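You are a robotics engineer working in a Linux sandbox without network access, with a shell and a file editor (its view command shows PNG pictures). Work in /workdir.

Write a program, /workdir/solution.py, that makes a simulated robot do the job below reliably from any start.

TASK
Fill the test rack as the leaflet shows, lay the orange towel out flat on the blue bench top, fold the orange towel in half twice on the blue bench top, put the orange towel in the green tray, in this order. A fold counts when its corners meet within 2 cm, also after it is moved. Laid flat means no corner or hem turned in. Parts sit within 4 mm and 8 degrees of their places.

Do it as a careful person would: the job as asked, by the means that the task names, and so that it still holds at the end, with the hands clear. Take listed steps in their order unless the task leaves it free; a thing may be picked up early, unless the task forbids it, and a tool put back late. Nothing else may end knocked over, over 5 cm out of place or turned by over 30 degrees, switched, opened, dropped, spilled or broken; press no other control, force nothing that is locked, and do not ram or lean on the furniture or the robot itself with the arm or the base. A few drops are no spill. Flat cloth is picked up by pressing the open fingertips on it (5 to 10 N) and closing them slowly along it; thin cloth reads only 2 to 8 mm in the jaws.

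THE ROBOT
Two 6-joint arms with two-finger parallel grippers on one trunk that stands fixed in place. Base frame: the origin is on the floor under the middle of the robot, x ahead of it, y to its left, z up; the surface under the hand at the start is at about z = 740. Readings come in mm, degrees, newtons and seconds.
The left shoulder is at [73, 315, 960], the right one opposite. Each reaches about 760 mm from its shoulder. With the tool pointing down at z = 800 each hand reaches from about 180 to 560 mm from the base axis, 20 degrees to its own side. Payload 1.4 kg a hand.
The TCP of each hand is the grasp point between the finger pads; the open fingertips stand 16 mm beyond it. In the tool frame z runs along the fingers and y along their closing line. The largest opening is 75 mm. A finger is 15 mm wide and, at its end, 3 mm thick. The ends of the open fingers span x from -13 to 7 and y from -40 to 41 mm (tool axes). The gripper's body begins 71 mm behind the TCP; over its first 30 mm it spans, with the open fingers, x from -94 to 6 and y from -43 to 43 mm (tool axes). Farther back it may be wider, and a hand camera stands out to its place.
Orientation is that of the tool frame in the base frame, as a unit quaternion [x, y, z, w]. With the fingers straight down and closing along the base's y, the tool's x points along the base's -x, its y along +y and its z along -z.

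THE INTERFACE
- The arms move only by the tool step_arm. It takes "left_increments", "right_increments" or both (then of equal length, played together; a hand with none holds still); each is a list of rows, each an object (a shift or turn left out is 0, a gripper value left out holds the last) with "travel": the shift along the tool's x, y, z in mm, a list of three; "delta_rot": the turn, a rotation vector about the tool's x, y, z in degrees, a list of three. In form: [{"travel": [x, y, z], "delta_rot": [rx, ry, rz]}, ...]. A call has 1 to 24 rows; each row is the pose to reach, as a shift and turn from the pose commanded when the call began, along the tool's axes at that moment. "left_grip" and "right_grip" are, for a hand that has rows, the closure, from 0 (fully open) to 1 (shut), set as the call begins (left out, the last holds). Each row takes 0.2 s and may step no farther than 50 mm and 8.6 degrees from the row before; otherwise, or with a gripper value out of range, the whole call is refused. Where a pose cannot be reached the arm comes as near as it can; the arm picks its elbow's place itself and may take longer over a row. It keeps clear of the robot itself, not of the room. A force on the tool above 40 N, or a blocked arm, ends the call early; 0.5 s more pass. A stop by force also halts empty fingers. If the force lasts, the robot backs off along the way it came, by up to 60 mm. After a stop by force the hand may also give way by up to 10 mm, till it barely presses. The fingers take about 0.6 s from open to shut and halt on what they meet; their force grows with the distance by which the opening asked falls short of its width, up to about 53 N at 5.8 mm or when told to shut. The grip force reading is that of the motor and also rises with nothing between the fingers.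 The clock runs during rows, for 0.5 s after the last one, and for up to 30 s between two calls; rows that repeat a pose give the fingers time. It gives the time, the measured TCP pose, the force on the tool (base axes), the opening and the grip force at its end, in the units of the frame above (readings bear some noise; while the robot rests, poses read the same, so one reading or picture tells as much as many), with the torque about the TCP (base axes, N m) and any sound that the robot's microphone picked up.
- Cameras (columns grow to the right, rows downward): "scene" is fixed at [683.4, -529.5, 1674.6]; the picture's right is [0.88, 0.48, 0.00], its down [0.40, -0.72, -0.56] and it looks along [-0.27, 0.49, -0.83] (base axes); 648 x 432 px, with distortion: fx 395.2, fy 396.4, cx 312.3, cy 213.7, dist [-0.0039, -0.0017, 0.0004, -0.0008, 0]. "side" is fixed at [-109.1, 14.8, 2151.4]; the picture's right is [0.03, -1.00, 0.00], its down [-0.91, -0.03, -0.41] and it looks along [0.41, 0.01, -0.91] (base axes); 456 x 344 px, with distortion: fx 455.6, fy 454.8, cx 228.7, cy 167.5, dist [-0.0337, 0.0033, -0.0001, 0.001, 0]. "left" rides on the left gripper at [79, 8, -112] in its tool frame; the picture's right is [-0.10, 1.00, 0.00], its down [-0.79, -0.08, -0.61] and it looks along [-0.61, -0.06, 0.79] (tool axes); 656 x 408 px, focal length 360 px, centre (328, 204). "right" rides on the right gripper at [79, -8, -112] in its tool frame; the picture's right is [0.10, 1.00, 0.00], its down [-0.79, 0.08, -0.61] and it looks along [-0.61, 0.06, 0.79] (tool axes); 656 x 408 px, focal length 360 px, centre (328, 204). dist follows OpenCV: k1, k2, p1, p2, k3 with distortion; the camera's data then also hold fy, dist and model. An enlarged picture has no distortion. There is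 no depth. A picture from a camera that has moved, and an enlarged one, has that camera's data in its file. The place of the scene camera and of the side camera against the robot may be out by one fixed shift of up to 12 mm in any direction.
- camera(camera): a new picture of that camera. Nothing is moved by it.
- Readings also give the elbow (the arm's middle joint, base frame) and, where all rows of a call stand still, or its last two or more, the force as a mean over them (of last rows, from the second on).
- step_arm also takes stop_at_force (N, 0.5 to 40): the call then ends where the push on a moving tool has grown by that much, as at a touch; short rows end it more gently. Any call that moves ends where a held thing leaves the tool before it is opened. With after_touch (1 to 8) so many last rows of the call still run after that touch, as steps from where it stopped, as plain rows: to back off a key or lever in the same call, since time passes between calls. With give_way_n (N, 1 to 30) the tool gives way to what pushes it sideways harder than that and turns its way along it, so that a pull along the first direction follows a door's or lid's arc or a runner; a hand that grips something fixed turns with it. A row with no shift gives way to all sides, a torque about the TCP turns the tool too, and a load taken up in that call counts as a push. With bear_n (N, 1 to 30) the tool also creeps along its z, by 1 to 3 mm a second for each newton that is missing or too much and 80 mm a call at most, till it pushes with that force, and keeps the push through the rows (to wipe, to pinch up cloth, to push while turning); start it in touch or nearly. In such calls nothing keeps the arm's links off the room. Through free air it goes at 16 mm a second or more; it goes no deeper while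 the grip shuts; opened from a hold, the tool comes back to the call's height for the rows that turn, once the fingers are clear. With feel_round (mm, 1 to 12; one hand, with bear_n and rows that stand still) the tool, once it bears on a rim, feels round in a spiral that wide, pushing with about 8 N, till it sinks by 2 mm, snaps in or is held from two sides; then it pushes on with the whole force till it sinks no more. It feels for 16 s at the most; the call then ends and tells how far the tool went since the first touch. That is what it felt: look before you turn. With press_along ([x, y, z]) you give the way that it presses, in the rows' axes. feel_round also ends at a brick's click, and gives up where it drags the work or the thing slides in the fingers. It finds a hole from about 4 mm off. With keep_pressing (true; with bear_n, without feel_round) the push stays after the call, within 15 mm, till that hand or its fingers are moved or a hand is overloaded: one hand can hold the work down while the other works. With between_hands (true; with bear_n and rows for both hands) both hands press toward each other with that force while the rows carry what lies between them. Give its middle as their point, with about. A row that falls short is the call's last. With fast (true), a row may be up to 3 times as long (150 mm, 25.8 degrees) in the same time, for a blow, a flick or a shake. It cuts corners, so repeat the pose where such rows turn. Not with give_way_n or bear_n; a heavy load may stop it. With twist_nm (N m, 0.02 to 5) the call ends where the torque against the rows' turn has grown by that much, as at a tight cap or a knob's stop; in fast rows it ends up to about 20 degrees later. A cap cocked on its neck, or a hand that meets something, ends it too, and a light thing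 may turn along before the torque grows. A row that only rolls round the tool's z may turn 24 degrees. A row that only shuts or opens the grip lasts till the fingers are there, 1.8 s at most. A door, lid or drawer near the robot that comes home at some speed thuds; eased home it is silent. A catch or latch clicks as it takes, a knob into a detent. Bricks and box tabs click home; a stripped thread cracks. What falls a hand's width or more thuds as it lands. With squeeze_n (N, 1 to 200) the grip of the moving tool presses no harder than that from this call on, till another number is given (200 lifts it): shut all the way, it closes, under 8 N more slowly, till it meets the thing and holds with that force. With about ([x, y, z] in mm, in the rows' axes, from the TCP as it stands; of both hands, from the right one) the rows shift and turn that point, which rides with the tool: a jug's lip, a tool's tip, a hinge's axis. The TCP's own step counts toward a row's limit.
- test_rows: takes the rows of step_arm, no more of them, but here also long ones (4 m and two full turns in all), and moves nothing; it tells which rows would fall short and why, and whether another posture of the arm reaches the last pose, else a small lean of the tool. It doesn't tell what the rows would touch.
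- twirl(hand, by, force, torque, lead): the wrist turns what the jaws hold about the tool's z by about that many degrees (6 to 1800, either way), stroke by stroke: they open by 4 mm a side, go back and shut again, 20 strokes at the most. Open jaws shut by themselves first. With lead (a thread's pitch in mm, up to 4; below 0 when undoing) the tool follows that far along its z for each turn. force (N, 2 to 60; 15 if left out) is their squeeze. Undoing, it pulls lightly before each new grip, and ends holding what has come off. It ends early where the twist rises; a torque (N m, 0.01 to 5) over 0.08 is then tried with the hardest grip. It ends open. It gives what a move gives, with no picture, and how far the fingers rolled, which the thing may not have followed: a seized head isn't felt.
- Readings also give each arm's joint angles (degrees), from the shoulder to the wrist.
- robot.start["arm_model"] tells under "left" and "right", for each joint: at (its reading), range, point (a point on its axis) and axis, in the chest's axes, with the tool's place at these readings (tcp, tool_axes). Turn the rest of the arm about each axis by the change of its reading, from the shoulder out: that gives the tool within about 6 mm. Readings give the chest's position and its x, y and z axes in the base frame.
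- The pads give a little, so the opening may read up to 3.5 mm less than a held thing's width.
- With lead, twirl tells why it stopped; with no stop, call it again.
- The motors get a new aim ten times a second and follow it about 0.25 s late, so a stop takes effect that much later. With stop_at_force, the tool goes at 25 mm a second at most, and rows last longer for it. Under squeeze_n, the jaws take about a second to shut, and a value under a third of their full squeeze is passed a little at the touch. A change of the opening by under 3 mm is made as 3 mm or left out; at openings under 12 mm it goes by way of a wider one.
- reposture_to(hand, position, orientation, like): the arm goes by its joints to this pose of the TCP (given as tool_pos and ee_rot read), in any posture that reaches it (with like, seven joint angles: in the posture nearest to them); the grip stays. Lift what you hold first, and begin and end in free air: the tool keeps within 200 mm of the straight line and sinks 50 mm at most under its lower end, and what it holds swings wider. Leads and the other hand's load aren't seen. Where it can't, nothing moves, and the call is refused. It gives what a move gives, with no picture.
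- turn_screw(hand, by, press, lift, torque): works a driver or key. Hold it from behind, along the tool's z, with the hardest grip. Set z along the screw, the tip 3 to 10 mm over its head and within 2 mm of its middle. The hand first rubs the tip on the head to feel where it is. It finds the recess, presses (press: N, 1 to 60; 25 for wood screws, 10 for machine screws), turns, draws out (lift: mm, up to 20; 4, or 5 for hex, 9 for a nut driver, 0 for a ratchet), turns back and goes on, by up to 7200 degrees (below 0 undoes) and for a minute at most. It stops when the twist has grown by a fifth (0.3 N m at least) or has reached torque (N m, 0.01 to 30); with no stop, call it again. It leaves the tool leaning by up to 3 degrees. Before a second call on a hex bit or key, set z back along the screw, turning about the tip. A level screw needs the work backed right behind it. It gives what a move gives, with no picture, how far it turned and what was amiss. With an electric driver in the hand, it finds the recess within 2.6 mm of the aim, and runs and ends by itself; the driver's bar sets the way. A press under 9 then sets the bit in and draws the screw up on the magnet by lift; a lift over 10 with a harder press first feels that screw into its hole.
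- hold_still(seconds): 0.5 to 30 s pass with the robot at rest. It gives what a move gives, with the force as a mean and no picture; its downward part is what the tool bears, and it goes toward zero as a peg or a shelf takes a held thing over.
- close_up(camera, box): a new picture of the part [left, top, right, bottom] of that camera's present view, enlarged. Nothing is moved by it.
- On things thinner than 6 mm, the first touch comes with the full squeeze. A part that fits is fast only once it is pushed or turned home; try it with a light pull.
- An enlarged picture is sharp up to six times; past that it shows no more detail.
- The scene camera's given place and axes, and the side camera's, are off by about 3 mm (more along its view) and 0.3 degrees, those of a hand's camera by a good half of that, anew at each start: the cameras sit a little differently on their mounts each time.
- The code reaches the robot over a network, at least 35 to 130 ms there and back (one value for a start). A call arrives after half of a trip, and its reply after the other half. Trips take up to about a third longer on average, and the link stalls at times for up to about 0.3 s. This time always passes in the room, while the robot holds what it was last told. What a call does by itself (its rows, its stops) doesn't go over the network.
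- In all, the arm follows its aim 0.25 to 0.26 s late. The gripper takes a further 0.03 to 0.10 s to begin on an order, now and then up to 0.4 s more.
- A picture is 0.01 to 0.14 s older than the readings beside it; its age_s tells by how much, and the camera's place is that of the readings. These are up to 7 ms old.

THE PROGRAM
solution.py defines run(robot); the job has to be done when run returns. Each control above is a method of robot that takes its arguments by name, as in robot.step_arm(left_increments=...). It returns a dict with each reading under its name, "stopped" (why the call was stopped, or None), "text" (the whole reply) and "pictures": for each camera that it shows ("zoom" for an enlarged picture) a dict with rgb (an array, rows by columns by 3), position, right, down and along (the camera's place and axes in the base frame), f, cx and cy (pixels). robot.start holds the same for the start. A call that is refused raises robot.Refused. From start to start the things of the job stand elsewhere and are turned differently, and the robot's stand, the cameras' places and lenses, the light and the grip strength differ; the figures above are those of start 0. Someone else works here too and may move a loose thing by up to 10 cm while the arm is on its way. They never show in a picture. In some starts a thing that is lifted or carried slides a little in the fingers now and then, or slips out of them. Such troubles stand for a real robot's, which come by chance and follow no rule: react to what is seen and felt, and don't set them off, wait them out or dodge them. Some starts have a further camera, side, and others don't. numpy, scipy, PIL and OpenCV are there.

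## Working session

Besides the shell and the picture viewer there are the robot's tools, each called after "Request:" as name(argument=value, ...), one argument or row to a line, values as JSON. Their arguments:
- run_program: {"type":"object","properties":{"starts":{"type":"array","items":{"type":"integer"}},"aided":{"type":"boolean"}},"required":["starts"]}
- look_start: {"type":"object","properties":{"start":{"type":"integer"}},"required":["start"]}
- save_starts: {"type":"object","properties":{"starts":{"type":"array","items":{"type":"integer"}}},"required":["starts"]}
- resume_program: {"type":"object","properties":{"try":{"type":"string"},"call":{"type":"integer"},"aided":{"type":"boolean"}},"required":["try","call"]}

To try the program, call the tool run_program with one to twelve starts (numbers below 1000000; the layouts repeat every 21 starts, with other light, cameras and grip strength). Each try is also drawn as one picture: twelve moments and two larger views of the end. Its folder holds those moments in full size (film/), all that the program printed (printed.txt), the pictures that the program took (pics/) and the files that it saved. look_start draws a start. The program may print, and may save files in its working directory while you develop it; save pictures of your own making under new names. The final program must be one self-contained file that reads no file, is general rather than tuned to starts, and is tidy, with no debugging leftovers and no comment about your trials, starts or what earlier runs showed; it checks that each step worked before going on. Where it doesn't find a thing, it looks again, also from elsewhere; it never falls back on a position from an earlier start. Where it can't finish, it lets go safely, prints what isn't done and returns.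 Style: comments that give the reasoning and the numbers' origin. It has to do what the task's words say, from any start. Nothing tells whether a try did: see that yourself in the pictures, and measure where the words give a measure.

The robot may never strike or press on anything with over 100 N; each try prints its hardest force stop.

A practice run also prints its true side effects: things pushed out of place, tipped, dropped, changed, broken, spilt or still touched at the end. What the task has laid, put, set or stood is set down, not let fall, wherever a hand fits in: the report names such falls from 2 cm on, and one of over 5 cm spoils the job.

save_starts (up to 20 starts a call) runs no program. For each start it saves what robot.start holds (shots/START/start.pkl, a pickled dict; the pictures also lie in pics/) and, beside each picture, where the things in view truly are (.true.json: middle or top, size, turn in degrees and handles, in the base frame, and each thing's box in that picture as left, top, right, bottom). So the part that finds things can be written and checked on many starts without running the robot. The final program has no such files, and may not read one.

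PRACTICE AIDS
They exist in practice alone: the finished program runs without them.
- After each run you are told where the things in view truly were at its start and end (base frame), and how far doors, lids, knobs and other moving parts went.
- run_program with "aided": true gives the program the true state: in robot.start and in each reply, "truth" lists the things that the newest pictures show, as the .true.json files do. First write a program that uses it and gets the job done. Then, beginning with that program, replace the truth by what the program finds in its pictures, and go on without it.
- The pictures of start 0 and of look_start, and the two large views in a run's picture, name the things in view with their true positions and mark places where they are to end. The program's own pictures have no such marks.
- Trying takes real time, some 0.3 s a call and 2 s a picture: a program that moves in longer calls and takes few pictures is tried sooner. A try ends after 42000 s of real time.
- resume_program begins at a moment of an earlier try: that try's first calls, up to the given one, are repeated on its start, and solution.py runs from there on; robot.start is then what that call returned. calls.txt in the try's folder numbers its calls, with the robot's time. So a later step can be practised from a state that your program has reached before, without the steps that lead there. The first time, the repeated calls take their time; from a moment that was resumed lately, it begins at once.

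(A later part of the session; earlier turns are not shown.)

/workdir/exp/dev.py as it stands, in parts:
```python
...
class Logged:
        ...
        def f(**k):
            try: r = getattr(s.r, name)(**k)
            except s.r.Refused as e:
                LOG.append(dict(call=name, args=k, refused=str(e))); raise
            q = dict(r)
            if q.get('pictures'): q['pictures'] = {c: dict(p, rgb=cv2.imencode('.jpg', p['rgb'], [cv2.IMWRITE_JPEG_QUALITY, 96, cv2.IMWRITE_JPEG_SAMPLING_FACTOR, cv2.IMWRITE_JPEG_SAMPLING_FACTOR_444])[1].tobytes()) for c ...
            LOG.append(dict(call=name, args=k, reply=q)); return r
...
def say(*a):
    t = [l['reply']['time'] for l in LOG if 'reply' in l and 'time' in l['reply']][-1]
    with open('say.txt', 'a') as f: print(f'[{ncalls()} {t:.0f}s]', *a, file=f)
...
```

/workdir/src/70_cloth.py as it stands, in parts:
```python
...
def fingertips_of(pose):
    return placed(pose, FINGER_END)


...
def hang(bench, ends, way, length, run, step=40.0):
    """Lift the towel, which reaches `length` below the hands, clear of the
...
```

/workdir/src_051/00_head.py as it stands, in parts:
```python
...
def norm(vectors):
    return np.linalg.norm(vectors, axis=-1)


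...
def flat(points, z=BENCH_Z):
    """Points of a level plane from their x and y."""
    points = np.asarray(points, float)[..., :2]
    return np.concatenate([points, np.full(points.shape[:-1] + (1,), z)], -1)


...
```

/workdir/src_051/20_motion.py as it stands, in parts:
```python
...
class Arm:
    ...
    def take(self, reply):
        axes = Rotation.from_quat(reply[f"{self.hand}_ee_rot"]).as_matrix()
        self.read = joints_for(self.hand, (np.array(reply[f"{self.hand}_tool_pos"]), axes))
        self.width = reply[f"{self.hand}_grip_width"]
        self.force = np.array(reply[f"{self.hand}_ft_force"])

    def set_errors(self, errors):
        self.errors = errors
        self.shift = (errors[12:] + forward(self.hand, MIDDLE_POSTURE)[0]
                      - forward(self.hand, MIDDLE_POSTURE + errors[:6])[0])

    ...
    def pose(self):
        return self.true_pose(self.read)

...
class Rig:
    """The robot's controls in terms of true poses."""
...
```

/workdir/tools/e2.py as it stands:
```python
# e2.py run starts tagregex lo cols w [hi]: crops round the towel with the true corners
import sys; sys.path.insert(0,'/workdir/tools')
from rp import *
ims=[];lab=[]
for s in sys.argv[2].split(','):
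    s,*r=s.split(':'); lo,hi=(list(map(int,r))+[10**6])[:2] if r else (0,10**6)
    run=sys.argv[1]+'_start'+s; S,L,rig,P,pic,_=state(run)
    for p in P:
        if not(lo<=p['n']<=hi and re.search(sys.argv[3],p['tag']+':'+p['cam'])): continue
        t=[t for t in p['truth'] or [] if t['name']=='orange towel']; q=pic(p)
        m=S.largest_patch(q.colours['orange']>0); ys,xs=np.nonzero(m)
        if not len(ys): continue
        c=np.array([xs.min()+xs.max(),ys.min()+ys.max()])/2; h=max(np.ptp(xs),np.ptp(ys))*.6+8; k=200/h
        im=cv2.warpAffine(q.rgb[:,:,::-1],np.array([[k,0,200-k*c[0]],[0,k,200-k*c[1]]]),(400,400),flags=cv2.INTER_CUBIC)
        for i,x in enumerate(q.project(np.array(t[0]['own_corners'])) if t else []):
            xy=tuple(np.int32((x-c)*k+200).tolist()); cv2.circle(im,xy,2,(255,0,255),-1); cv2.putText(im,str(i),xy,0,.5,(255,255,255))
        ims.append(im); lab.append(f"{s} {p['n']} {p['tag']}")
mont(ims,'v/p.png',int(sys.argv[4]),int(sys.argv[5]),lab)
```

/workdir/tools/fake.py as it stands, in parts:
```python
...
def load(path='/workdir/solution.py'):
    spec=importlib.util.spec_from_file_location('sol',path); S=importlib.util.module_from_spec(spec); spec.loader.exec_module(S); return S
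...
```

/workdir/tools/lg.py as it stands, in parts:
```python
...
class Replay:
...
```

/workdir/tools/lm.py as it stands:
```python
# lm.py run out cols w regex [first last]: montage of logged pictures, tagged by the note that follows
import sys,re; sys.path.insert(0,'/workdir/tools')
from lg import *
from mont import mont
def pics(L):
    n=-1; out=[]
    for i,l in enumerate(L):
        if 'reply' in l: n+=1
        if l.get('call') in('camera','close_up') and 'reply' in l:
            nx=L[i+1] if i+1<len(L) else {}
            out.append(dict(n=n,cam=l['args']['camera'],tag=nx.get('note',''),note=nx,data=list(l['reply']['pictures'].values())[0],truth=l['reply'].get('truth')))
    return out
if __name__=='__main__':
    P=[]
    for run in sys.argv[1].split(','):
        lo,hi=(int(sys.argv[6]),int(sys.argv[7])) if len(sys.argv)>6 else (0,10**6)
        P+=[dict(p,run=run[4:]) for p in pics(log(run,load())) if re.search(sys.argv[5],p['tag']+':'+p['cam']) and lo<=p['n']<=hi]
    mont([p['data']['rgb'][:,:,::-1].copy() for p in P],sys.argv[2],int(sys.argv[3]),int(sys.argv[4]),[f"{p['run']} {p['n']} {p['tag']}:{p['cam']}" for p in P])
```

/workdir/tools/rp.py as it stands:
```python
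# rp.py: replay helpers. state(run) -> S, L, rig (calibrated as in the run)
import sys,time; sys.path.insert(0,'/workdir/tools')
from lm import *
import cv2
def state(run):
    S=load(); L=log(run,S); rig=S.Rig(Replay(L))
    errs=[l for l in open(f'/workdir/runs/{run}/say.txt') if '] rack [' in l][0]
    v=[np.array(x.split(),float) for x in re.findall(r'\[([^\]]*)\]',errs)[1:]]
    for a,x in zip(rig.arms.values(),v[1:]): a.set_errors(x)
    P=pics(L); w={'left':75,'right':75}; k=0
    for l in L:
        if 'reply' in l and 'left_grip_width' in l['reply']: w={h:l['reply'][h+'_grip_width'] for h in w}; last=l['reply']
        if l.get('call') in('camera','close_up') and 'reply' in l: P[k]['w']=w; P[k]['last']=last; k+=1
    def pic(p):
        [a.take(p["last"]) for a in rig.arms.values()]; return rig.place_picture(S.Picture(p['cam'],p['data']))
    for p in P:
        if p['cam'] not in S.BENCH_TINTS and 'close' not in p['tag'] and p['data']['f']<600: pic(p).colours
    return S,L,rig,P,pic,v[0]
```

```bash
cd /workdir; cat > tools/m4.py <<'E'
# fold 1 vs the towel's orientation; corners in order B1 T1 T2 B2
import re,glob,ast,sys,numpy as np
def arr(s): return np.array(ast.literal_eval(s))
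R=[]
for d in sorted(sum((glob.glob(f'/workdir/runs/{r}_start*') for r in sys.argv[1:]),[])):
    L=open(d+'/say.txt').read().splitlines(); w=''
    for i,l in enumerate(L):
        m=re.search(r'\[(\d+) .*snap (\S+) (\[\[.*\]\])',l)
        if 'closed' in l: w=re.findall(r"', (\S+),",l)
        if re.search(r'\] hem \[',l): bow=(bow+[int(re.search(r'bow (\S+)',l)[1])])[-6:] if 'bow' in dir() else [0]
        if not m: continue
        c=arr(m[3]).astype(float)
        if m[2]=='flat': flat=c
        if m[2]=='hang': hang=c
        if m[2]=='fold1':
            far=flat[:,0]>flat[:,0].mean(); left=flat[:,1]>flat[:,1].mean()
            try: o=[int(np.where(a&b)[0][0]) for a,b in((far,left),(~far,left),(~far,~left),(far,~left))]
            except IndexError: continue
            q=c[o]; h=hang[o]; f=flat[o]
            R.append(f"{o} {d[-12:-9]}/{d[-3:]}:{m[1]:>4} L{np.int32(q[1]-q[0])[:2]} R{np.int32(q[2]-q[3])[:2]} hangL{np.int32(h[1]-h[0])[1:]} R{np.int32(h[2]-h[3])[1:]} w{w} shear {int((f[1]+f[2]-f[0]-f[3])[1]/2)} yaw {int((f[0]+f[1]-f[2]-f[3])[0]/2)} x {int(f[:,0].mean())}")
print('\n'.join(sorted(R)))
E
python3 tools/m4.py 052 051 | sed "s/[',]//g; s/  */ /g"
```

```text
[0 3 2 1] 051/162: 194 L[-12 4] R[-7 5] hangL[ 1 -2] R[ 1 -3] w[3.9 4.1] shear 0 yaw -1 x 407
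[0 3 2 1] 051/163: 227 L[29 13] R[-8 20] hangL[13 36] R[14 -3] w[3.8 3.9] shear -5 yaw -2 x 408
[0 3 2 1] 051/164: 214 L[-14 5] R[-13 8] hangL[ 3 -2] R[4 0] w[3.8 5.1] shear 4 yaw 3 x 429
[0 3 2 1] 051/165: 199 L[-13 5] R[-11 7] hangL[ 3 -1] R[4 3] w[4.0 3.6] shear 1 yaw 0 x 422
[0 3 2 1] 051/166: 209 L[-14 4] R[-14 5] hangL[ 8 -2] R[4 2] w[3.8 3.8] shear 0 yaw -3 x 474
[0 3 2 1] 051/170: 194 L[-9 2] R[-8 6] hangL[ 0 -4] R[4 1] w[4.0 4.0] shear -12 yaw -14 x 402
[0 3 2 1] 051/171: 199 L[-12 4] R[-10 7] hangL[ 3 -2] R[3 2] w[3.9 3.9] shear 3 yaw 3 x 403
[0 3 2 1] 051/172: 308 L[-10 5] R[-14 5] hangL[1 0] R[5 1] w[4.0 4.0] shear -1 yaw 2 x 497
[0 3 2 1] 052/174:1235 L[-12 5] R[-10 5] hangL[ 3 -2] R[3 0] w[3.9 5.1] shear 1 yaw 4 x 480
[0 3 2 1] 052/175:1263 L[-13 8] R[-11 8] hangL[ 9 -2] R[7 0] w[5.4 5.9] shear 10 yaw 2 x 448
[0 3 2 1] 052/176: 424 L[-11 5] R[-13 6] hangL[ 3 -3] R[1 0] w[4.0 4.0] shear 10 yaw 10 x 465
[0 3 2 1] 052/176:1133 L[-12 6] R[-8 8] hangL[ 7 -2] R[8 1] w[3.7 4.0] shear 5 yaw 3 x 479
[0 3 2 1] 052/177: 223 L[-18 6] R[-13 7] hangL[ 5 -4] R[4 2] w[3.9 3.9] shear 0 yaw 3 x 465
[0 3 2 1] 052/177: 709 L[-10 4] R[-10 7] hangL[4 0] R[5 0] w[4.1 4.1] shear 15 yaw 11 x 433
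[0 3 2 1] 052/177:1048 L[-14 5] R[-12 5] hangL[ 5 -3] R[ 3 -2] w[3.9 4.1] shear -2 yaw 2 x 494
[0 3 2 1] 052/179: 260 L[-5 0] R[-7 6] hangL[-3 0] R[2 2] w[4.2 4.2] shear 10 yaw 14 x 431
[0 3 2 1] 052/179: 603 L[-9 3] R[-11 5] hangL[ 3 -1] R[3 0] w[4.0 4.0] shear 2 yaw 0 x 406
[0 3 2 1] 052/179: 908 L[-8 6] R[-9 8] hangL[ 6 -4] R[ 5 -1] w[4.2 4.0] shear 2 yaw 0 x 423
[0 3 2 1] 052/180: 287 L[-18 6] R[-12 6] hangL[ 6 -3] R[5 1] w[3.8 4.0] shear 2 yaw 4 x 476
[0 3 2 1] 052/180: 999 L[-10 6] R[-9 4] hangL[ 4 -2] R[-1 -5] w[3.9 4.0] shear -2 yaw 0 x 477
[0 3 2 1] 052/180:1342 L[-12 5] R[-7 6] hangL[ 6 -3] R[5 1] w[4.0 3.9] shear 12 yaw 5 x 454
[0 3 2 1] 052/181: 205 L[-9 6] R[-7 10] hangL[ 5 -4] R[8 1] w[3.8 3.8] shear -11 yaw -17 x 397
[0 3 2 1] 052/181: 614 L[-9 2] R[-20 6] hangL[ 0 -2] R[ 1 -2] w[3.6 3.8] shear -12 yaw -12 x 397
[0 3 2 1] 052/182: 197 L[-13 8] R[-9 7] hangL[ 8 -5] R[ 8 -1] w[3.8 4.0] shear -1 yaw -3 x 419
[0 3 2 1] 052/183: 529 L[-16 5] R[-15 7] hangL[ 2 -1] R[ 4 -2] w[3.8 3.8] shear -2 yaw -1 x 406
[0 3 2 1] 052/183: 847 L[-12 4] R[-13 7] hangL[ 3 -2] R[3 0] w[3.8 3.8] shear 11 yaw 11 x 379
[1 2 3 0] 052/174: 418 L[-17 23] R[-11 12] hangL[15 7] R[13 -3] w[6.6 4.5] shear 1 yaw 3 x 475
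[1 2 3 0] 052/183: 337 L[ 5 16] R[-14 16] hangL[18 13] R[13 -2] w[4.2 4.5] shear -3 yaw -1 x 409
[1 2 3 0] 052/185:1040 L[-19 8] R[-10 8] hangL[8 0] R[9 2] w[4.4 4.4] shear 5 yaw 3 x 423
[2 1 0 3] 052/174:1047 L[-12 7] R[-7 9] hangL[ 7 -2] R[9 2] w[3.9 5.7] shear 6 yaw 2 x 478
[2 1 0 3] 052/175: 267 L[-6 5] R[-7 7] hangL[-1 0] R[2 2] w[4.0 4.2] shear 1 yaw 10 x 471
[2 1 0 3] 052/175: 479 L[-13 7] R[-7 8] hangL[10 -3] R[5 2] w[5.2 6.5] shear 12 yaw 12 x 478
[2 1 0 3] 052/175: 683 L[-14 8] R[-16 7] hangL[ 7 -4] R[4 0] w[5.2 4.2] shear 11 yaw 13 x 480
[2 1 0 3] 052/175: 900 L[-15 2] R[-12 6] hangL[ 1 -2] R[2 0] w[3.9 3.8] shear -3 yaw 4 x 476
[2 1 0 3] 052/175:1124 L[-10 6] R[-6 5] hangL[ 6 -2] R[6 0] w[3.9 4.1] shear -2 yaw -1 x 468
[2 1 0 3] 052/176: 962 L[-8 6] R[-7 9] hangL[7 0] R[7 1] w[3.7 3.7] shear 1 yaw 0 x 480
[2 1 0 3] 052/176:1270 L[-13 3] R[-7 6] hangL[ 7 -3] R[5 0] w[4.0 4.0] shear 10 yaw 12 x 454
[2 1 0 3] 052/177: 519 L[-6 5] R[-6 7] hangL[ 6 -1] R[2 3] w[4.1 4.1] shear 5 yaw -6 x 437
[2 1 0 3] 052/177:1474 L[-9 6] R[-8 7] hangL[ 6 -1] R[ 7 -1] w[4.1 3.9] shear 0 yaw 0 x 467
[2 1 0 3] 052/179: 434 L[-7 5] R[-8 7] hangL[5 1] R[5 1] w[4.2 4.0] shear 27 yaw 33 x 402
[2 1 0 3] 052/179: 740 L[-18 3] R[-9 3] hangL[ 5 -2] R[ 1 -1] w[4.0 4.0] shear 18 yaw 27 x 419
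[2 1 0 3] 052/179:1098 L[-15 4] R[-10 6] hangL[5 0] R[3 3] w[4.0 3.8] shear 1 yaw 3 x 428
[2 1 0 3] 052/180:1201 L[-12 6] R[-7 5] hangL[ 6 -3] R[5 0] w[3.8 3.9] shear -1 yaw -4 x 477
[2 1 0 3] 052/181: 802 L[-9 4] R[-8 7] hangL[ 4 -1] R[6 0] w[3.8 3.8] shear -8 yaw -11 x 397
[2 1 0 3] 052/183: 701 L[-9 6] R[-8 8] hangL[ 5 -3] R[5 0] w[3.8 3.8] shear 0 yaw -1 x 411
[2 1 0 3] 052/183: 990 L[-9 3] R[-6 4] hangL[ 3 -2] R[3 2] w[3.8 3.8] shear 6 yaw 5 x 393
[3 0 1 2] 051/167: 229 L[-15 7] R[-10 4] hangL[ 8 -4] R[4 2] w[4.4 4.4] shear 11 yaw 16 x 388
[3 0 1 2] 051/168: 254 L[ 7 21] R[-13 22] hangL[21 15] R[22 -3] w[4.4 4.4] shear 3 yaw 1 x 431
[3 0 1 2] 051/173: 325 L[-25 7] R[-17 6] hangL[-1 1] R[ 7 -8] w[4.8 4.4] shear 3 yaw 4 x 435
[3 0 1 2] 052/174: 706 L[ 5 11] R[ 6 10] hangL[12 11] R[21 17] w[6.9 7.5] shear 6 yaw 4 x 478
[3 0 1 2] 052/176: 250 L[ 5 19] R[-15 21] hangL[22 12] R[ 12 -18] w[4.4 4.4] shear -1 yaw 0 x 478
[3 0 1 2] 052/178: 447 L[ 9 15] R[-14 18] hangL[19 15] R[17 -4] w[4.6 4.3] shear 0 yaw 2 x 414
[3 0 1 2] 052/178:1257 L[-13 7] R[-19 8] hangL[9 1] R[ 9 -5] w[4.3 4.3] shear 0 yaw 3 x 409
[3 0 1 2] 052/180: 698 L[ 9 17] R[-16 16] hangL[17 13] R[16 -3] w[4.3 4.3] shear 0 yaw 3 x 477
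[3 0 1 2] 052/180: 825 L[ 8 26] R[-24 27] hangL[26 16] R[ 26 -15] w[4.3 4.3] shear 0 yaw 0 x 479
[3 0 1 2] 052/181:1084 L[ 7 20] R[-20 20] hangL[22 12] R[19 -9] w[4.3 4.3] shear -16 yaw -20 x 401
[3 0 1 2] 052/182: 456 L[ 6 21] R[-21 19] hangL[23 14] R[17 -8] w[4.2 4.2] shear 0 yaw -2 x 426
[3 0 1 2] 052/182: 580 L[ 2 17] R[-19 17] hangL[22 12] R[17 -6] w[4.5 4.5] shear -3 yaw -3 x 425
[3 0 1 2] 052/182: 680 L[ 5 17] R[-12 18] hangL[24 14] R[22 -9] w[4.5 4.5] shear 18 yaw 22 x 401
[3 0 1 2] 052/182: 807 L[ 8 19] R[-17 19] hangL[19 12] R[18 -7] w[4.5 4.5] shear 0 yaw 0 x 426
[3 0 1 2] 052/182: 905 L[ 7 15] R[-13 17] hangL[20 17] R[15 -5] w[4.5 4.2] shear 12 yaw 14 x 413
[3 0 1 2] 052/182:1003 L[ 6 16] R[-12 19] hangL[20 14] R[20 -3] w[4.5 4.2] shear 23 yaw 25 x 401
[3 0 1 2] 052/182:1158 L[-35 19] R[-26 16] hangL[ 19 -11] R[ 19 -12] w[4.5 4.5] shear 7 yaw -13 x 445
[3 0 1 2] 052/182:1285 L[-16 8] R[-14 9] hangL[10 2] R[10 -4] w[4.2 4.5] shear -2 yaw -6 x 421
[3 0 1 2] 052/183:1188 L[ 9 17] R[-18 18] hangL[16 13] R[17 -2] w[4.5 4.5] shear 0 yaw 2 x 412
[3 0 1 2] 052/183:1292 L[ 0 15] R[ 0 17] hangL[15 10] R[17 12] w[4.5 4.8] shear 9 yaw 8 x 392
[3 0 1 2] 052/185: 612 L[ 7 16] R[-16 17] hangL[15 14] R[17 -2] w[4.4 4.4] shear 0 yaw 0 x 421
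[3 0 1 2] 052/185: 740 L[ 7 28] R[-25 28] hangL[26 15] R[ 28 -16] w[4.8 4.4] shear 5 yaw 6 x 424
[3 0 1 2] 052/185: 840 L[-16 30] R[-9 14] hangL[24 11] R[16 1] w[5.8 4.8] shear 16 yaw 23 x 398
```

```bash
cd /workdir; cat > tools/m5.py <<'E'
# fold 2 stages in numbers; corners in order B1 T1 T2 B2
import re,glob,ast,sys,numpy as np
def arr(s): return np.array(ast.literal_eval(s),float)
def vec(s): return np.array(s.split(),float)
def cycles(runs):
  for d in sorted(sum((glob.glob(f'/workdir/runs/{r}_start*') for r in runs),[])):
    L=open(d+'/say.txt').read().splitlines(); C=None
    for l in L:
        m=re.search(r'\[(\d+) .*snap (\S+) (\[\[.*\]\])',l)
        if m:
            c=arr(m[3])
            if m[2]=='flat': flat=c; C=None
            if m[2]=='fold1':
                far=flat[:,0]>flat[:,0].mean(); left=flat[:,1]>flat[:,1].mean()
                try: o=[int(np.where(a&b)[0][0]) for a,b in((far,left),(~far,left),(~far,~left),(far,~left))]
                except IndexError: continue
                C=dict(id=f'{d[-3:]}:{m[1]}',run=d.split('/')[-1],face='AB'[o[0]%2],strip=c[o],corner=[],w=[],brushed=[],press=[])
            elif C: C[m[2]]=c[o]; C['n'+m[2]]=int(m[1])
        if not C: continue
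        m=re.search(r'corner \[(.*?)\] \[(.*?)\] true (\[\[.*?\]\])',l)
        if m: C['corner'].append((vec(m[2]),arr(m[3])[o]))
        m=re.search(r'lying \[(.*?)\] \[(.*?)\] true (\[\[.*?\]\])',l)
        if m: C['drawn']=vec(m[1]); C['lying']=vec(m[2]); C['top']=arr(m[3])[o]
        m=re.search(r"closed \[\('left', (\S+),",l)
        if m and 'fold2' not in C: C['w'].append(float(m[1]))
        m=re.search(r'GAP \S+ \S+ \S+ (\S+)',l)
        if m: C.setdefault('seen',float(m[1]))
        if 'CHECKPOINT fold2' in l: yield C
def gap(q): return np.linalg.norm(q[:,None,:2]-q[:,:2],axis=2).max()
I=lambda v:np.int32(np.round(v)).tolist()
if __name__=='__main__':
  for C in list(cycles(sys.argv[1:])):
    (a,ta),(b,tb)=C['corner'][-2:]; f=C['fold2']; h=C['hook']; t=C['top']
    print(C['id'],C['face'],'x',int(a[0]),'T1err',I(a-ta[1,:2]),'T2err',I(b-tb[2,:2]),'m',I((tb[[1,2]]-tb[[0,3]])[:,0]),'skew',I(a[0]-b[0]),'lyerr',I(C['lying']-t[1,:2]),'w',C['w'][-1],'hook',I((h[2]+h[3])/2-[*C['lying'],740]),'end',I((f[2]+f[3])/2-[*C['lying'],740]),'base',I(((f[0]+f[1])/2)[:2]-C['lying']),int(gap(f)))
E
python3 tools/m5.py 051 052 | sed "s/[',]//g"
```

```text
162:194 A x 297 T1err [-4 0] T2err [-1 2] m [-8 -8] skew 7 lyerr [-4 8] w 8.7 hook [9 -116 33] end [3 26 18] base [2 26] 10
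163:227 A x 283 T1err [-44 -8] T2err [6 -18] m [40 -7] skew 2 lyerr [-44 -14] w 11.2 hook [1 -99 36] end [1 -11 16] base [25 13] 54
164:214 A x 315 T1err [-2 0] T2err [-2 1] m [-12 -17] skew 11 lyerr [-1 2] w 7.0 hook [4 -104 34] end [14 0 18] base [7 -3] 20
165:199 A x 316 T1err [-2 0] T2err [-4 1] m [-11 -13] skew 19 lyerr [-2 2] w 8.9 hook [10 -101 38] end [20 -3 18] base [7 -1] 25
166:209 A x 364 T1err [6 16] T2err [-3 0] m [-10 -16] skew 20 lyerr [-1 6] w 7.9 hook [10 -100 33] end [30 19 18] base [16 16] 25
167:229 B x 293 T1err [-2 0] T2err [-1 0] m [-9 -10] skew 15 lyerr [0 0] w 8.7 hook [13 -99 32] end [17 5 20] base [2 4] 21
170:194 A x 291 T1err [-2 2] T2err [13 -14] m [-12 -13] skew 10 lyerr [-3 3] w 6.8 hook [-2 -106 30] end [0 -5 20] base [9 -4] 19
171:199 A x 301 T1err [4 22] T2err [11 -13] m [-9 -12] skew 8 lyerr [4 18] w 7.8 hook [4 -118 33] end [5 -6 30] base [0 0] 19
172:308 A x 366 T1err [2 18] T2err [-1 0] m [-6 -16] skew 20 lyerr [1 23] w 7.9 hook [8 -113 34] end [21 1 28] base [2 -7] 34
173:325 B x 335 T1err [-2 0] T2err [-4 1] m [-18 -20] skew 28 lyerr [-1 4] w 6.7 hook [13 -121 28] end [21 10 20] base [13 14] 29
174:418 B x 380 T1err [-1 0] T2err [0 2] m [-23 -11] skew 18 lyerr [0 12] w 8.4 hook [-1 -105 36] end [18 25 13] base [24 4] 43
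174:706 B x 382 T1err [-2 0] T2err [4 -20] m [4 -4] skew 4 lyerr [-1 3] w 8.7 hook [-11 -24 18] end [-11 -24 18] base [-1 -7] 30
174:1047 A x 381 T1err [4 12] T2err [8 -10] m [-8 -8] skew 18 lyerr [4 14] w 6.3 hook [47 -138 22] end [51 -75 24] base [8 52] 250
174:1235 A x 377 T1err [6 14] T2err [0 2] m [-10 -15] skew 22 lyerr [4 4] w 7.8 hook [-1 -112 38] end [4 0 22] base [0 -2] 13
175:267 A x 359 T1err [0 8] T2err [11 -9] m [-4 -9] skew -8 lyerr [3 7] w 6.6 hook [-7 -54 37] end [9 68 36] base [24 117] 83
175:479 A x 353 T1err [0 0] T2err [2 0] m [-5 -7] skew 0 lyerr [-2 7] w 9.6 hook [0 -117 34] end [6 0 35] base [26 93] 104
175:683 A x 353 T1err [0 -2] T2err [-1 1] m [-11 -22] skew 8 lyerr [1 7] w 10.0 hook [6 -115 38] end [29 22 40] base [60 99] 103
175:900 A x 357 T1err [-2 0] T2err [4 0] m [-10 -12] skew 0 lyerr [-2 9] w 9.5 hook [2 -108 32] end [15 4 34] base [42 97] 106
175:1124 A x 371 T1err [0 0] T2err [2 -2] m [-9 -9] skew 15 lyerr [1 8] w 9.2 hook [-2 -109 38] end [15 27 16] base [21 30] 13
175:1263 A x 361 T1err [-2 0] T2err [16 -18] m [-14 -17] skew -4 lyerr [1 5] w 7.6 hook [0 -112 46] end [40 59 16] base [69 72] 38
176:424 A x 379 T1err [0 -2] T2err [0 1] m [-6 -16] skew 19 lyerr [1 8] w 8.6 hook [1 -114 40] end [27 16 48] base [49 82] 95
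176:962 A x 367 T1err [-2 -2] T2err [11 -17] m [-13 -11] skew -8 lyerr [-1 2] w 8.4 hook [-5 -20 14] end [-5 -15 12] base [9 -1] 24
176:1133 A x 375 T1err [-2 0] T2err [13 -17] m [-9 -14] skew 2 lyerr [-1 5] w 7.5 hook [-6 -86 46] end [35 40 16] base [48 46] 18
176:1270 A x 375 T1err [0 0] T2err [1 -2] m [-10 -6] skew 9 lyerr [-2 6] w 7.3 hook [-9 -79 38] end [16 32 18] base [28 34] 19
177:223 A x 365 T1err [9 19] T2err [-2 1] m [-15 -16] skew 26 lyerr [11 4] w 10.5 hook [3 -120 38] end [16 12 26] base [6 12] 26
177:519 A x 359 T1err [-6 8] T2err [7 -10] m [2 -8] skew 1 lyerr [-6 9] w 10.9 hook [-11 -74 41] end [-11 -1 25] base [9 6] 23
177:709 A x 363 T1err [-4 0] T2err [14 -18] m [-7 -15] skew 4 lyerr [-4 3] w 9.0 hook [-10 -22 18] end [-9 -20 18] base [8 -3] 26
177:1048 A x 366 T1err [8 15] T2err [-2 1] m [-14 -18] skew 28 lyerr [8 19] w 9.2 hook [-2 -113 36] end [8 -2 30] base [2 -2] 23
177:1474 A x 360 T1err [-7 10] T2err [-2 0] m [2 -20] skew 21 lyerr [-8 5] w 8.3 hook [-4 -95 34] end [12 2 24] base [10 1] 14
178:1257 B x 303 T1err [0 -2] T2err [-3 0] m [-14 -20] skew 21 lyerr [2 4] w 10.7 hook [8 -122 34] end [14 3 18] base [12 5] 27
179:260 A x 307 T1err [-4 2] T2err [13 -12] m [-3 -15] skew -8 lyerr [-4 4] w 9.9 hook [3 -109 37] end [-14 -6 16] base [6 -4] 26
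179:434 A x 319 T1err [-2 2] T2err [8 -9] m [-2 -9] skew 0 lyerr [-4 6] w 7.3 hook [-8 -110 34] end [-13 -9 19] base [4 -11] 23
179:603 A x 324 T1err [5 17] T2err [0 4] m [-8 -16] skew 17 lyerr [6 18] w 8.4 hook [0 -111 40] end [3 -9 25] base [-2 1] 17
179:740 A x 305 T1err [-4 0] T2err [-2 5] m [-20 -14] skew 3 lyerr [-2 2] w 5.9 hook [-2 -116 33] end [-3 -3 16] base [12 -4] 30
179:908 A x 316 T1err [-3 1] T2err [11 -13] m [-7 -13] skew -3 lyerr [-3 6] w 8.0 hook [-10 -22 14] end [-10 -22 14] base [6 -10] 25
179:1098 A x 311 T1err [-2 2] T2err [13 -12] m [-16 -14] skew -8 lyerr [1 4] w 9.9 hook [8 -124 38] end [-6 -12 18] base [8 -4] 29
180:287 A x 383 T1err [10 12] T2err [12 -13] m [-13 -15] skew 16 lyerr [12 1] w 5.8 hook [-12 -51 31] end [-7 12 30] base [3 27] 25
180:999 A x 371 T1err [-2 -2] T2err [0 2] m [-10 -13] skew 17 lyerr [-1 5] w 6.3 hook [-7 -108 38] end [-8 -2 17] base [5 -7] 23
180:1201 A x 371 T1err [-2 -2] T2err [11 -14] m [-7 -14] skew 6 lyerr [-1 3] w 6.1 hook [3 -14 21] end [3 -13 21] base [4 -6] 17
180:1342 A x 376 T1err [-1 0] T2err [1 -1] m [-7 -7] skew 18 lyerr [0 6] w 8.4 hook [-5 -111 38] end [-4 -6 18] base [4 -7] 18
181:205 A x 305 T1err [2 20] T2err [7 -12] m [-4 -8] skew -4 lyerr [4 16] w 6.7 hook [8 -120 33] end [-10 -14 20] base [-1 8] 29
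181:614 A x 302 T1err [-1 1] T2err [0 1] m [-6 -22] skew 14 lyerr [0 4] w 8.4 hook [0 -112 34] end [4 -2 16] base [2 -6] 22
181:802 A x 305 T1err [0 0] T2err [0 -1] m [-5 -7] skew 11 lyerr [0 2] w 11.0 hook [2 -108 35] end [2 -10 20] base [3 -3] 15
182:197 A x 317 T1err [2 16] T2err [-1 -2] m [-5 -9] skew 13 lyerr [0 2] w 8.0 hook [2 -124 32] end [-3 -8 20] base [2 4] 18
182:1285 B x 321 T1err [-2 0] T2err [-4 2] m [-9 -19] skew 18 lyerr [0 4] w 11.2 hook [2 -107 36] end [6 -6 18] base [6 -8] 25
183:337 B x 314 T1err [-2 1] T2err [11 -19] m [7 -13] skew 16 lyerr [-6 1] w 10.2 hook [-10 -105 36] end [-15 -23 18] base [2 -7] 34
183:529 A x 300 T1err [-3 -1] T2err [-3 2] m [-13 -20] skew 27 lyerr [-3 4] w 7.4 hook [-3 -114 34] end [1 -3 17] base [9 -9] 27
183:701 A x 306 T1err [-3 0] T2err [11 -18] m [-3 -13] skew 19 lyerr [-6 6] w 6.4 hook [-17 -66 42] end [-21 -3 16] base [1 5] 25
183:847 A x 307 T1err [-3 1] T2err [-2 1] m [-3 -13] skew 34 lyerr [-3 4] w 8.0 hook [-6 -109 36] end [6 -6 18] base [5 -8] 16
183:990 A x 301 T1err [-2 -2] T2err [0 -10] m [-9 -2] skew 14 lyerr [-2 1] w 5.8 hook [74 -121 24] end [76 -99 24] base [9 12] 249
183:1292 B x 316 T1err [-2 1] T2err [-2 -17] m [2 -1] skew 24 lyerr [0 -2] w 7.7 hook [-7 -23 20] end [-7 -22 20] base [-1 -5] 27
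185:840 B x 314 T1err [-6 0] T2err [8 -18] m [2 -11] skew 1 lyerr [-7 -4] w 7.1 hook [-10 -20 16] end [-10 -20 16] base [5 -2] 32
185:1040 B x 313 T1err [-2 -2] T2err [-2 1] m [-17 -15] skew 11 lyerr [-1 7] w 7.1 hook [-4 -114 36] end [0 -5 26] base [14 4] 26
```

```bash
cd /workdir; cat > tools/m6.py <<'E'
# brush strokes: read heights and forces
from rp import *
from m5 import cycles,I
import itertools
for run,Cs in itertools.groupby(list(cycles(sys.argv[1].split(','))),key=lambda C:C['run']):
    if len(sys.argv)>2 and run[-3:] not in sys.argv[2]: continue
    S=load(); L=log(run,S); calls=[l for l in L if 'reply' in l]
    say=open(f'/workdir/runs/{run}/say.txt').read()
    rig=S.Rig(Replay(L)); errs=[l for l in say.splitlines() if '] rack [' in l][0]
    v=[np.array(x.split(),float) for x in re.findall(r'\[([^\]]*)\]',errs)[1:]]
    for a,x in zip(rig.arms.values(),v[2:] if len(v)>3 else v[1:]): a.set_errors(x)
    arm=rig.arms['left']
    for C in Cs:
        n=C['nhook']; out=[]
        for k in range(n-9,n+5):
            c=calls[k]
            if c['call']=='step_arm':
                arm.take(c['reply']); out.append(f"{k-n}:{S.fingertips_of(arm.pose)[2]-740:.0f}/{c['reply']['left_ft_force'][2]:.0f}")
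        print(C['id'],'lean',round(np.degrees(np.arccos(-arm.pose[1][2,2]))),'drag',I((C['fold2']-C['hook'])[0,:2]),'hookz',I(C['hook'][2:,2]-740),*out)
E
cd tools; python3 m6.py 052 175,176,180,177,179 2>&1 | tail -32; cd ..; grep -n "" runs/052_start184/say.txt | grep -v press | sed -n 1,48p | cut -c1-200 | tail -32
```

```text
175:267 lean 9 drag [25, 119] hookz [33, 41] -9:7/8 -8:15/-3 -7:138/1 -6:138/-0 -4:42/3 -3:29/-1 -2:28/-4 -1:68/-4 1:74/-1 2:68/-4 3:74/-0 4:70/-4
175:479 lean 3 drag [20, 102] hookz [42, 26] -9:6/8 -8:16/-3 -7:140/1 -6:140/0 -4:42/2 -3:31/-2 -2:31/-1 -1:69/-4 1:72/-1 2:69/-4 3:73/0 4:70/-5
175:683 lean 3 drag [53, 109] hookz [49, 26] -9:6/9 -8:20/-2 -7:140/1 -6:140/-0 -4:43/4 -3:31/-0 -2:30/-2 -1:71/-5 1:77/0 2:70/-4 3:77/0 4:72/-4
175:900 lean 5 drag [32, 102] hookz [38, 27] -9:6/8 -8:18/-3 -7:140/1 -6:141/-1 -4:44/3 -3:34/-1 -2:31/-1 -1:72/-3 1:79/-1 2:72/-4 3:78/0 4:73/-4
175:1124 lean 6 drag [17, 34] hookz [46, 30] -9:6/9 -8:21/-3 -7:142/1 -6:142/-0 -4:43/3 -3:34/-1 -2:33/-3 -1:78/-3 1:81/-1 2:79/-4 3:79/0 4:81/-4
175:1263 lean 10 drag [59, 72] hookz [64, 28] -9:6/10 -8:20/-3 -7:143/2 -6:142/0 -4:43/4 -3:34/-2 -2:32/-2 -1:78/-4 1:80/0 2:79/-4 3:79/-0 4:79/-4
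176:424 lean 8 drag [45, 93] hookz [50, 29] -9:7/8 -8:19/-3 -7:142/1 -6:140/-1 -4:42/2 -3:33/-2 -2:33/1 -1:78/-4 1:80/-0 2:77/-4 3:79/0 4:79/-3
176:962 lean 12 drag [1, 2] hookz [10, 17] -9:6/10 -8:22/-3 -7:143/2 -6:146/-1 -4:45/2 -3:35/-1 -2:34/-1 -1:76/-4 1:81/-1 2:77/-4 3:80/0 4:79/-4
176:1133 lean 14 drag [41, 54] hookz [63, 28] -9:7/9 -8:18/-4 -7:143/0 -6:144/-1 -4:43/3 -3:34/-2 -2:34/-1 -1:77/-4 1:78/0 2:78/-5 3:79/1 4:78/-4
176:1270 lean 9 drag [20, 39] hookz [45, 30] -9:7/10 -8:18/-3 -7:143/1 -6:142/0 -4:44/2 -3:33/-2 -2:32/-0 -1:77/-3 1:78/0 2:77/-3 3:79/0 4:78/-4
177:223 lean 8 drag [9, 13] hookz [47, 29] -9:7/9 -8:19/-3 -7:142/1 -6:142/0 -4:45/2 -3:34/-2 -2:34/-0 -1:75/-4 1:79/0 2:76/-3 3:79/0 4:77/-3
177:519 lean 12 drag [4, 5] hookz [54, 28] -9:8/8 -8:19/-4 -7:143/1 -6:143/-2 -4:46/3 -3:35/-2 -2:35/-1 -1:77/-4 1:80/-1 2:78/-4 3:79/1 4:79/-4
177:709 lean 12 drag [0, 1] hookz [12, 25] -9:7/10 -8:21/-3 -7:143/0 -6:143/-2 -4:46/4 -3:37/-0 -2:37/0 -1:76/-3 1:79/0 2:76/-3 3:79/-0 4:77/-4
177:1048 lean 8 drag [3, 5] hookz [44, 27] -9:7/9 -8:22/-3 -7:142/1 -6:142/-1 -4:45/4 -3:34/-2 -2:33/0 -1:76/-4 1:80/-1 2:76/-3 3:80/1 4:78/-3
177:1474 lean 8 drag [4, 7] hookz [40, 28] -9:8/8 -8:22/-2 -7:142/1 -6:142/-0 -4:45/3 -3:34/-0 -2:34/0 -1:75/-4 1:80/0 2:76/-3 3:79/-0 4:77/-3
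179:260 lean 4 drag [0, 7] hookz [48, 26] -9:6/8 -8:19/-3 -7:143/1 -6:143/-0 -4:45/3 -3:33/-2 -2:33/0 -1:76/-4 1:79/-1 2:79/-3 3:78/0 4:78/-4
179:434 lean 4 drag [0, 2] hookz [41, 27] -9:4/11 -8:17/-3 -7:144/1 -6:144/1 -4:43/3 -3:33/-2 -2:33/-0 -1:79/-4 1:80/0 2:78/-3 3:80/0 4:80/-4
179:603 lean 0 drag [0, 0] hookz [52, 28] -9:5/6 -8:19/-3 -7:142/1 -6:142/0 -4:46/2 -3:33/-2 -2:33/1 -1:77/-3 1:80/0 2:78/-3 3:79/0 4:78/-4
179:740 lean 0 drag [-1, 0] hookz [40, 26] -9:6/8 -8:22/-3 -7:145/0 -6:143/0 -4:44/3 -3:35/-1 -2:34/-0 -1:79/-4 1:81/1 2:80/-3 3:81/0 4:80/-4
179:908 lean 4 drag [0, 0] hookz [10, 18] -9:4/10 -8:19/-3 -7:142/1 -6:142/-0 -4:43/3 -3:34/-1 -2:33/-1 -1:79/-4 1:80/1 2:78/-4 3:79/1 4:81/-4
179:1098 lean 4 drag [0, 0] hookz [49, 26] -9:6/7 -8:20/-2 -7:142/1 -6:143/-1 -4:45/4 -3:35/-2 -2:34/0 -1:78/-4 1:79/1 2:78/-4 3:80/0 4:79/-4
180:287 lean 12 drag [8, 25] hookz [29, 33] -9:7/9 -8:22/-3 -7:143/1 -6:144/-2 -4:45/3 -3:34/-2 -2:34/-1 -1:77/-3 1:81/0 2:78/-3 3:80/-0 4:79/-3
180:999 lean 8 drag [0, 1] hookz [50, 26] -9:6/9 -8:20/-4 -7:144/1 -6:144/-0 -4:43/3 -3:34/-2 -2:34/1 -1:79/-3 1:78/-0 2:79/-3 3:78/1 4:79/-3
180:1201 lean 10 drag [1, 0] hookz [14, 28] -9:6/8 -8:16/-3 -7:143/1 -6:143/1 -4:48/2 -3:35/-2 -2:35/-1 -1:75/-4 1:81/0 2:76/-3 3:79/-0 4:77/-3
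180:1342 lean 8 drag [0, 1] hookz [49, 28] -9:6/7 -8:20/-4 -7:144/1 -6:143/1 -4:46/2 -3:35/-1 -2:35/-1 -1:76/-3 1:80/-1 2:77/-4 3:79/1 4:78/-3
19:[113 242s]   tighten 375 374
20:[114 243s]   tighten 399 394
21:[115 245s]   tighten 423 409
22:[116 245s] snap hang [[251, 200, 793], [225, -108, 1009], [220, 68, 818], [203, 360, 982]] 0.17 w [3.6, 3.0] wall 262
23:[118 250s] snap laid [[318, 203, 743], [496, -105, 784], [337, 68, 743], [505, 367, 769]] 0.56 w [3.6, 3.0] wall 274
24:[124 257s] tips [([562, -86], 402, 1.0), ([530, 354], 45, 1.0), ([336, 210], 204, 1.0), ([356, 62], 296, 1.0)]
26:[128 266s]   closed [('right', 4.2, 58.3)]
27:[129 268s] pinch right corner 2 14 inset 34 open 56 in -7 yaw -7 lean 8 w 4.2 True
28:[130 273s]   tighten 280 271
29:[131 274s]   tighten 304 276
30:[131 274s] lay 276
31:[132 274s] snap hang [[635, 213, 791], [630, -100, 824], [546, -87, 1010], [551, 251, 983]] 0.19 w [3.6, 4.2] wall 331
32:[135 281s] snap laid [[518, 284, 747], [506, -111, 744], [271, -83, 797], [261, 219, 754]] 0.8 w [3.6, 4.2] wall 350
33:[151 316s] snap flat [[521, 284, 747], [506, -111, 744], [240, -92, 754], [256, 240, 743]] 0.92 w [75.0, 75.0] wall 371
34:[151 316s] RECT flat [392.4  82.1] 3 [287.  392.8] area 0.897 open 0.92 true [395 266 332 268]
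35:[151 316s] sides 0.897 [32.6  6.8 25.4 50.2]
36:[151 316s] SMOOTH 
38:[157 330s] drag [('left', array([33.2, 14.6]), array([31.8,  8.9,  0.4]), array([-11.5,  -1.6,   4.9])), ('right', array([ 46.5, -23. ]), array([ 50.7, -11.6,   0.9]), array([-13.2,  -2.6,   6. ]))
39:[159 332s] snap smoothed [[551, 286, 746], [555, -112, 744], [279, -114, 743], [285, 234, 743]] 0.99 w [0.0, 0.0] wall 388
40:[159 332s]   moved [[30, 2], [49, -1], [39, -22], [29, -6]]
42:[165 346s] drag [('left', array([-31. ,  44.1]), array([-13.2,  21.3,  -0.5]), array([ 4.5, -8.1,  5.5])), ('right', array([-39. , -19.9]), array([-23.9,   4.2,   0. ]), array([4.8, 5.5, 3.5]))]
43:[167 348s] snap smoothed [[541, 286, 746], [531, -111, 744], [254, -95, 743], [274, 253, 743]] 1.0 w [0.0, 0.0] wall 407
44:[167 348s]   moved [[-10, 0], [-24, 1], [-25, 19], [-11, 19]]
45:[178 365s] snap flat [[541, 286, 746], [531, -111, 744], [254, -95, 743], [274, 253, 743]] 1.0 w [74.7, 0.0] wall 417
46:[178 365s] RECT flat [398.6  92.3] -2 [285.1 400.2] area 0.959 open 1.0 true [397 277 348 269]
47:[178 365s] sides 0.959 [24.5 -0.2 21.1 26.5]
48:[178 365s] SMOOTH 
50:[184 379s] drag [('left', array([17.5, 22.3]), array([17.6, 11.2,  0.5]), array([-12. ,  -2.4,   4.5])), ('right', array([ 21.5, -13.7]), array([23.2, -2.7,  0.6]), array([-13.5,  -2.8,   5.3]))]
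51:[186 382s] snap smoothed [[556, 292, 746], [554, -105, 744], [276, -99, 743], [285, 266, 743]] 1.0 w [0.0, 0.0] wall 433
52:[186 382s]   moved [[15, 6], [23, 6], [22, -4], [11, 13]]
54:[192 395s] drag [('left', array([-37.5,  30.3]), array([-20.9,  12.4,   0.2]), array([ 5.4, -7. ,  3.5])), ('right', array([-37. , -23.7]), array([-19. ,  -0.7,   0.1]), array([5.6, 5.4, 4.3]))]
55:[194 397s] snap smoothed [[538, 299, 746], [538, -99, 744], [260, -94, 743], [271, 275, 743]] 1.0 w [0.0, 0.0] wall 451
```

```bash
cd /workdir; python3 tools/e2.py 052 175:285:310,175:915:945 '(hook|fold2|gap|top)' 4 320 2>&1 | tail -3
```

```text
(no output)
```

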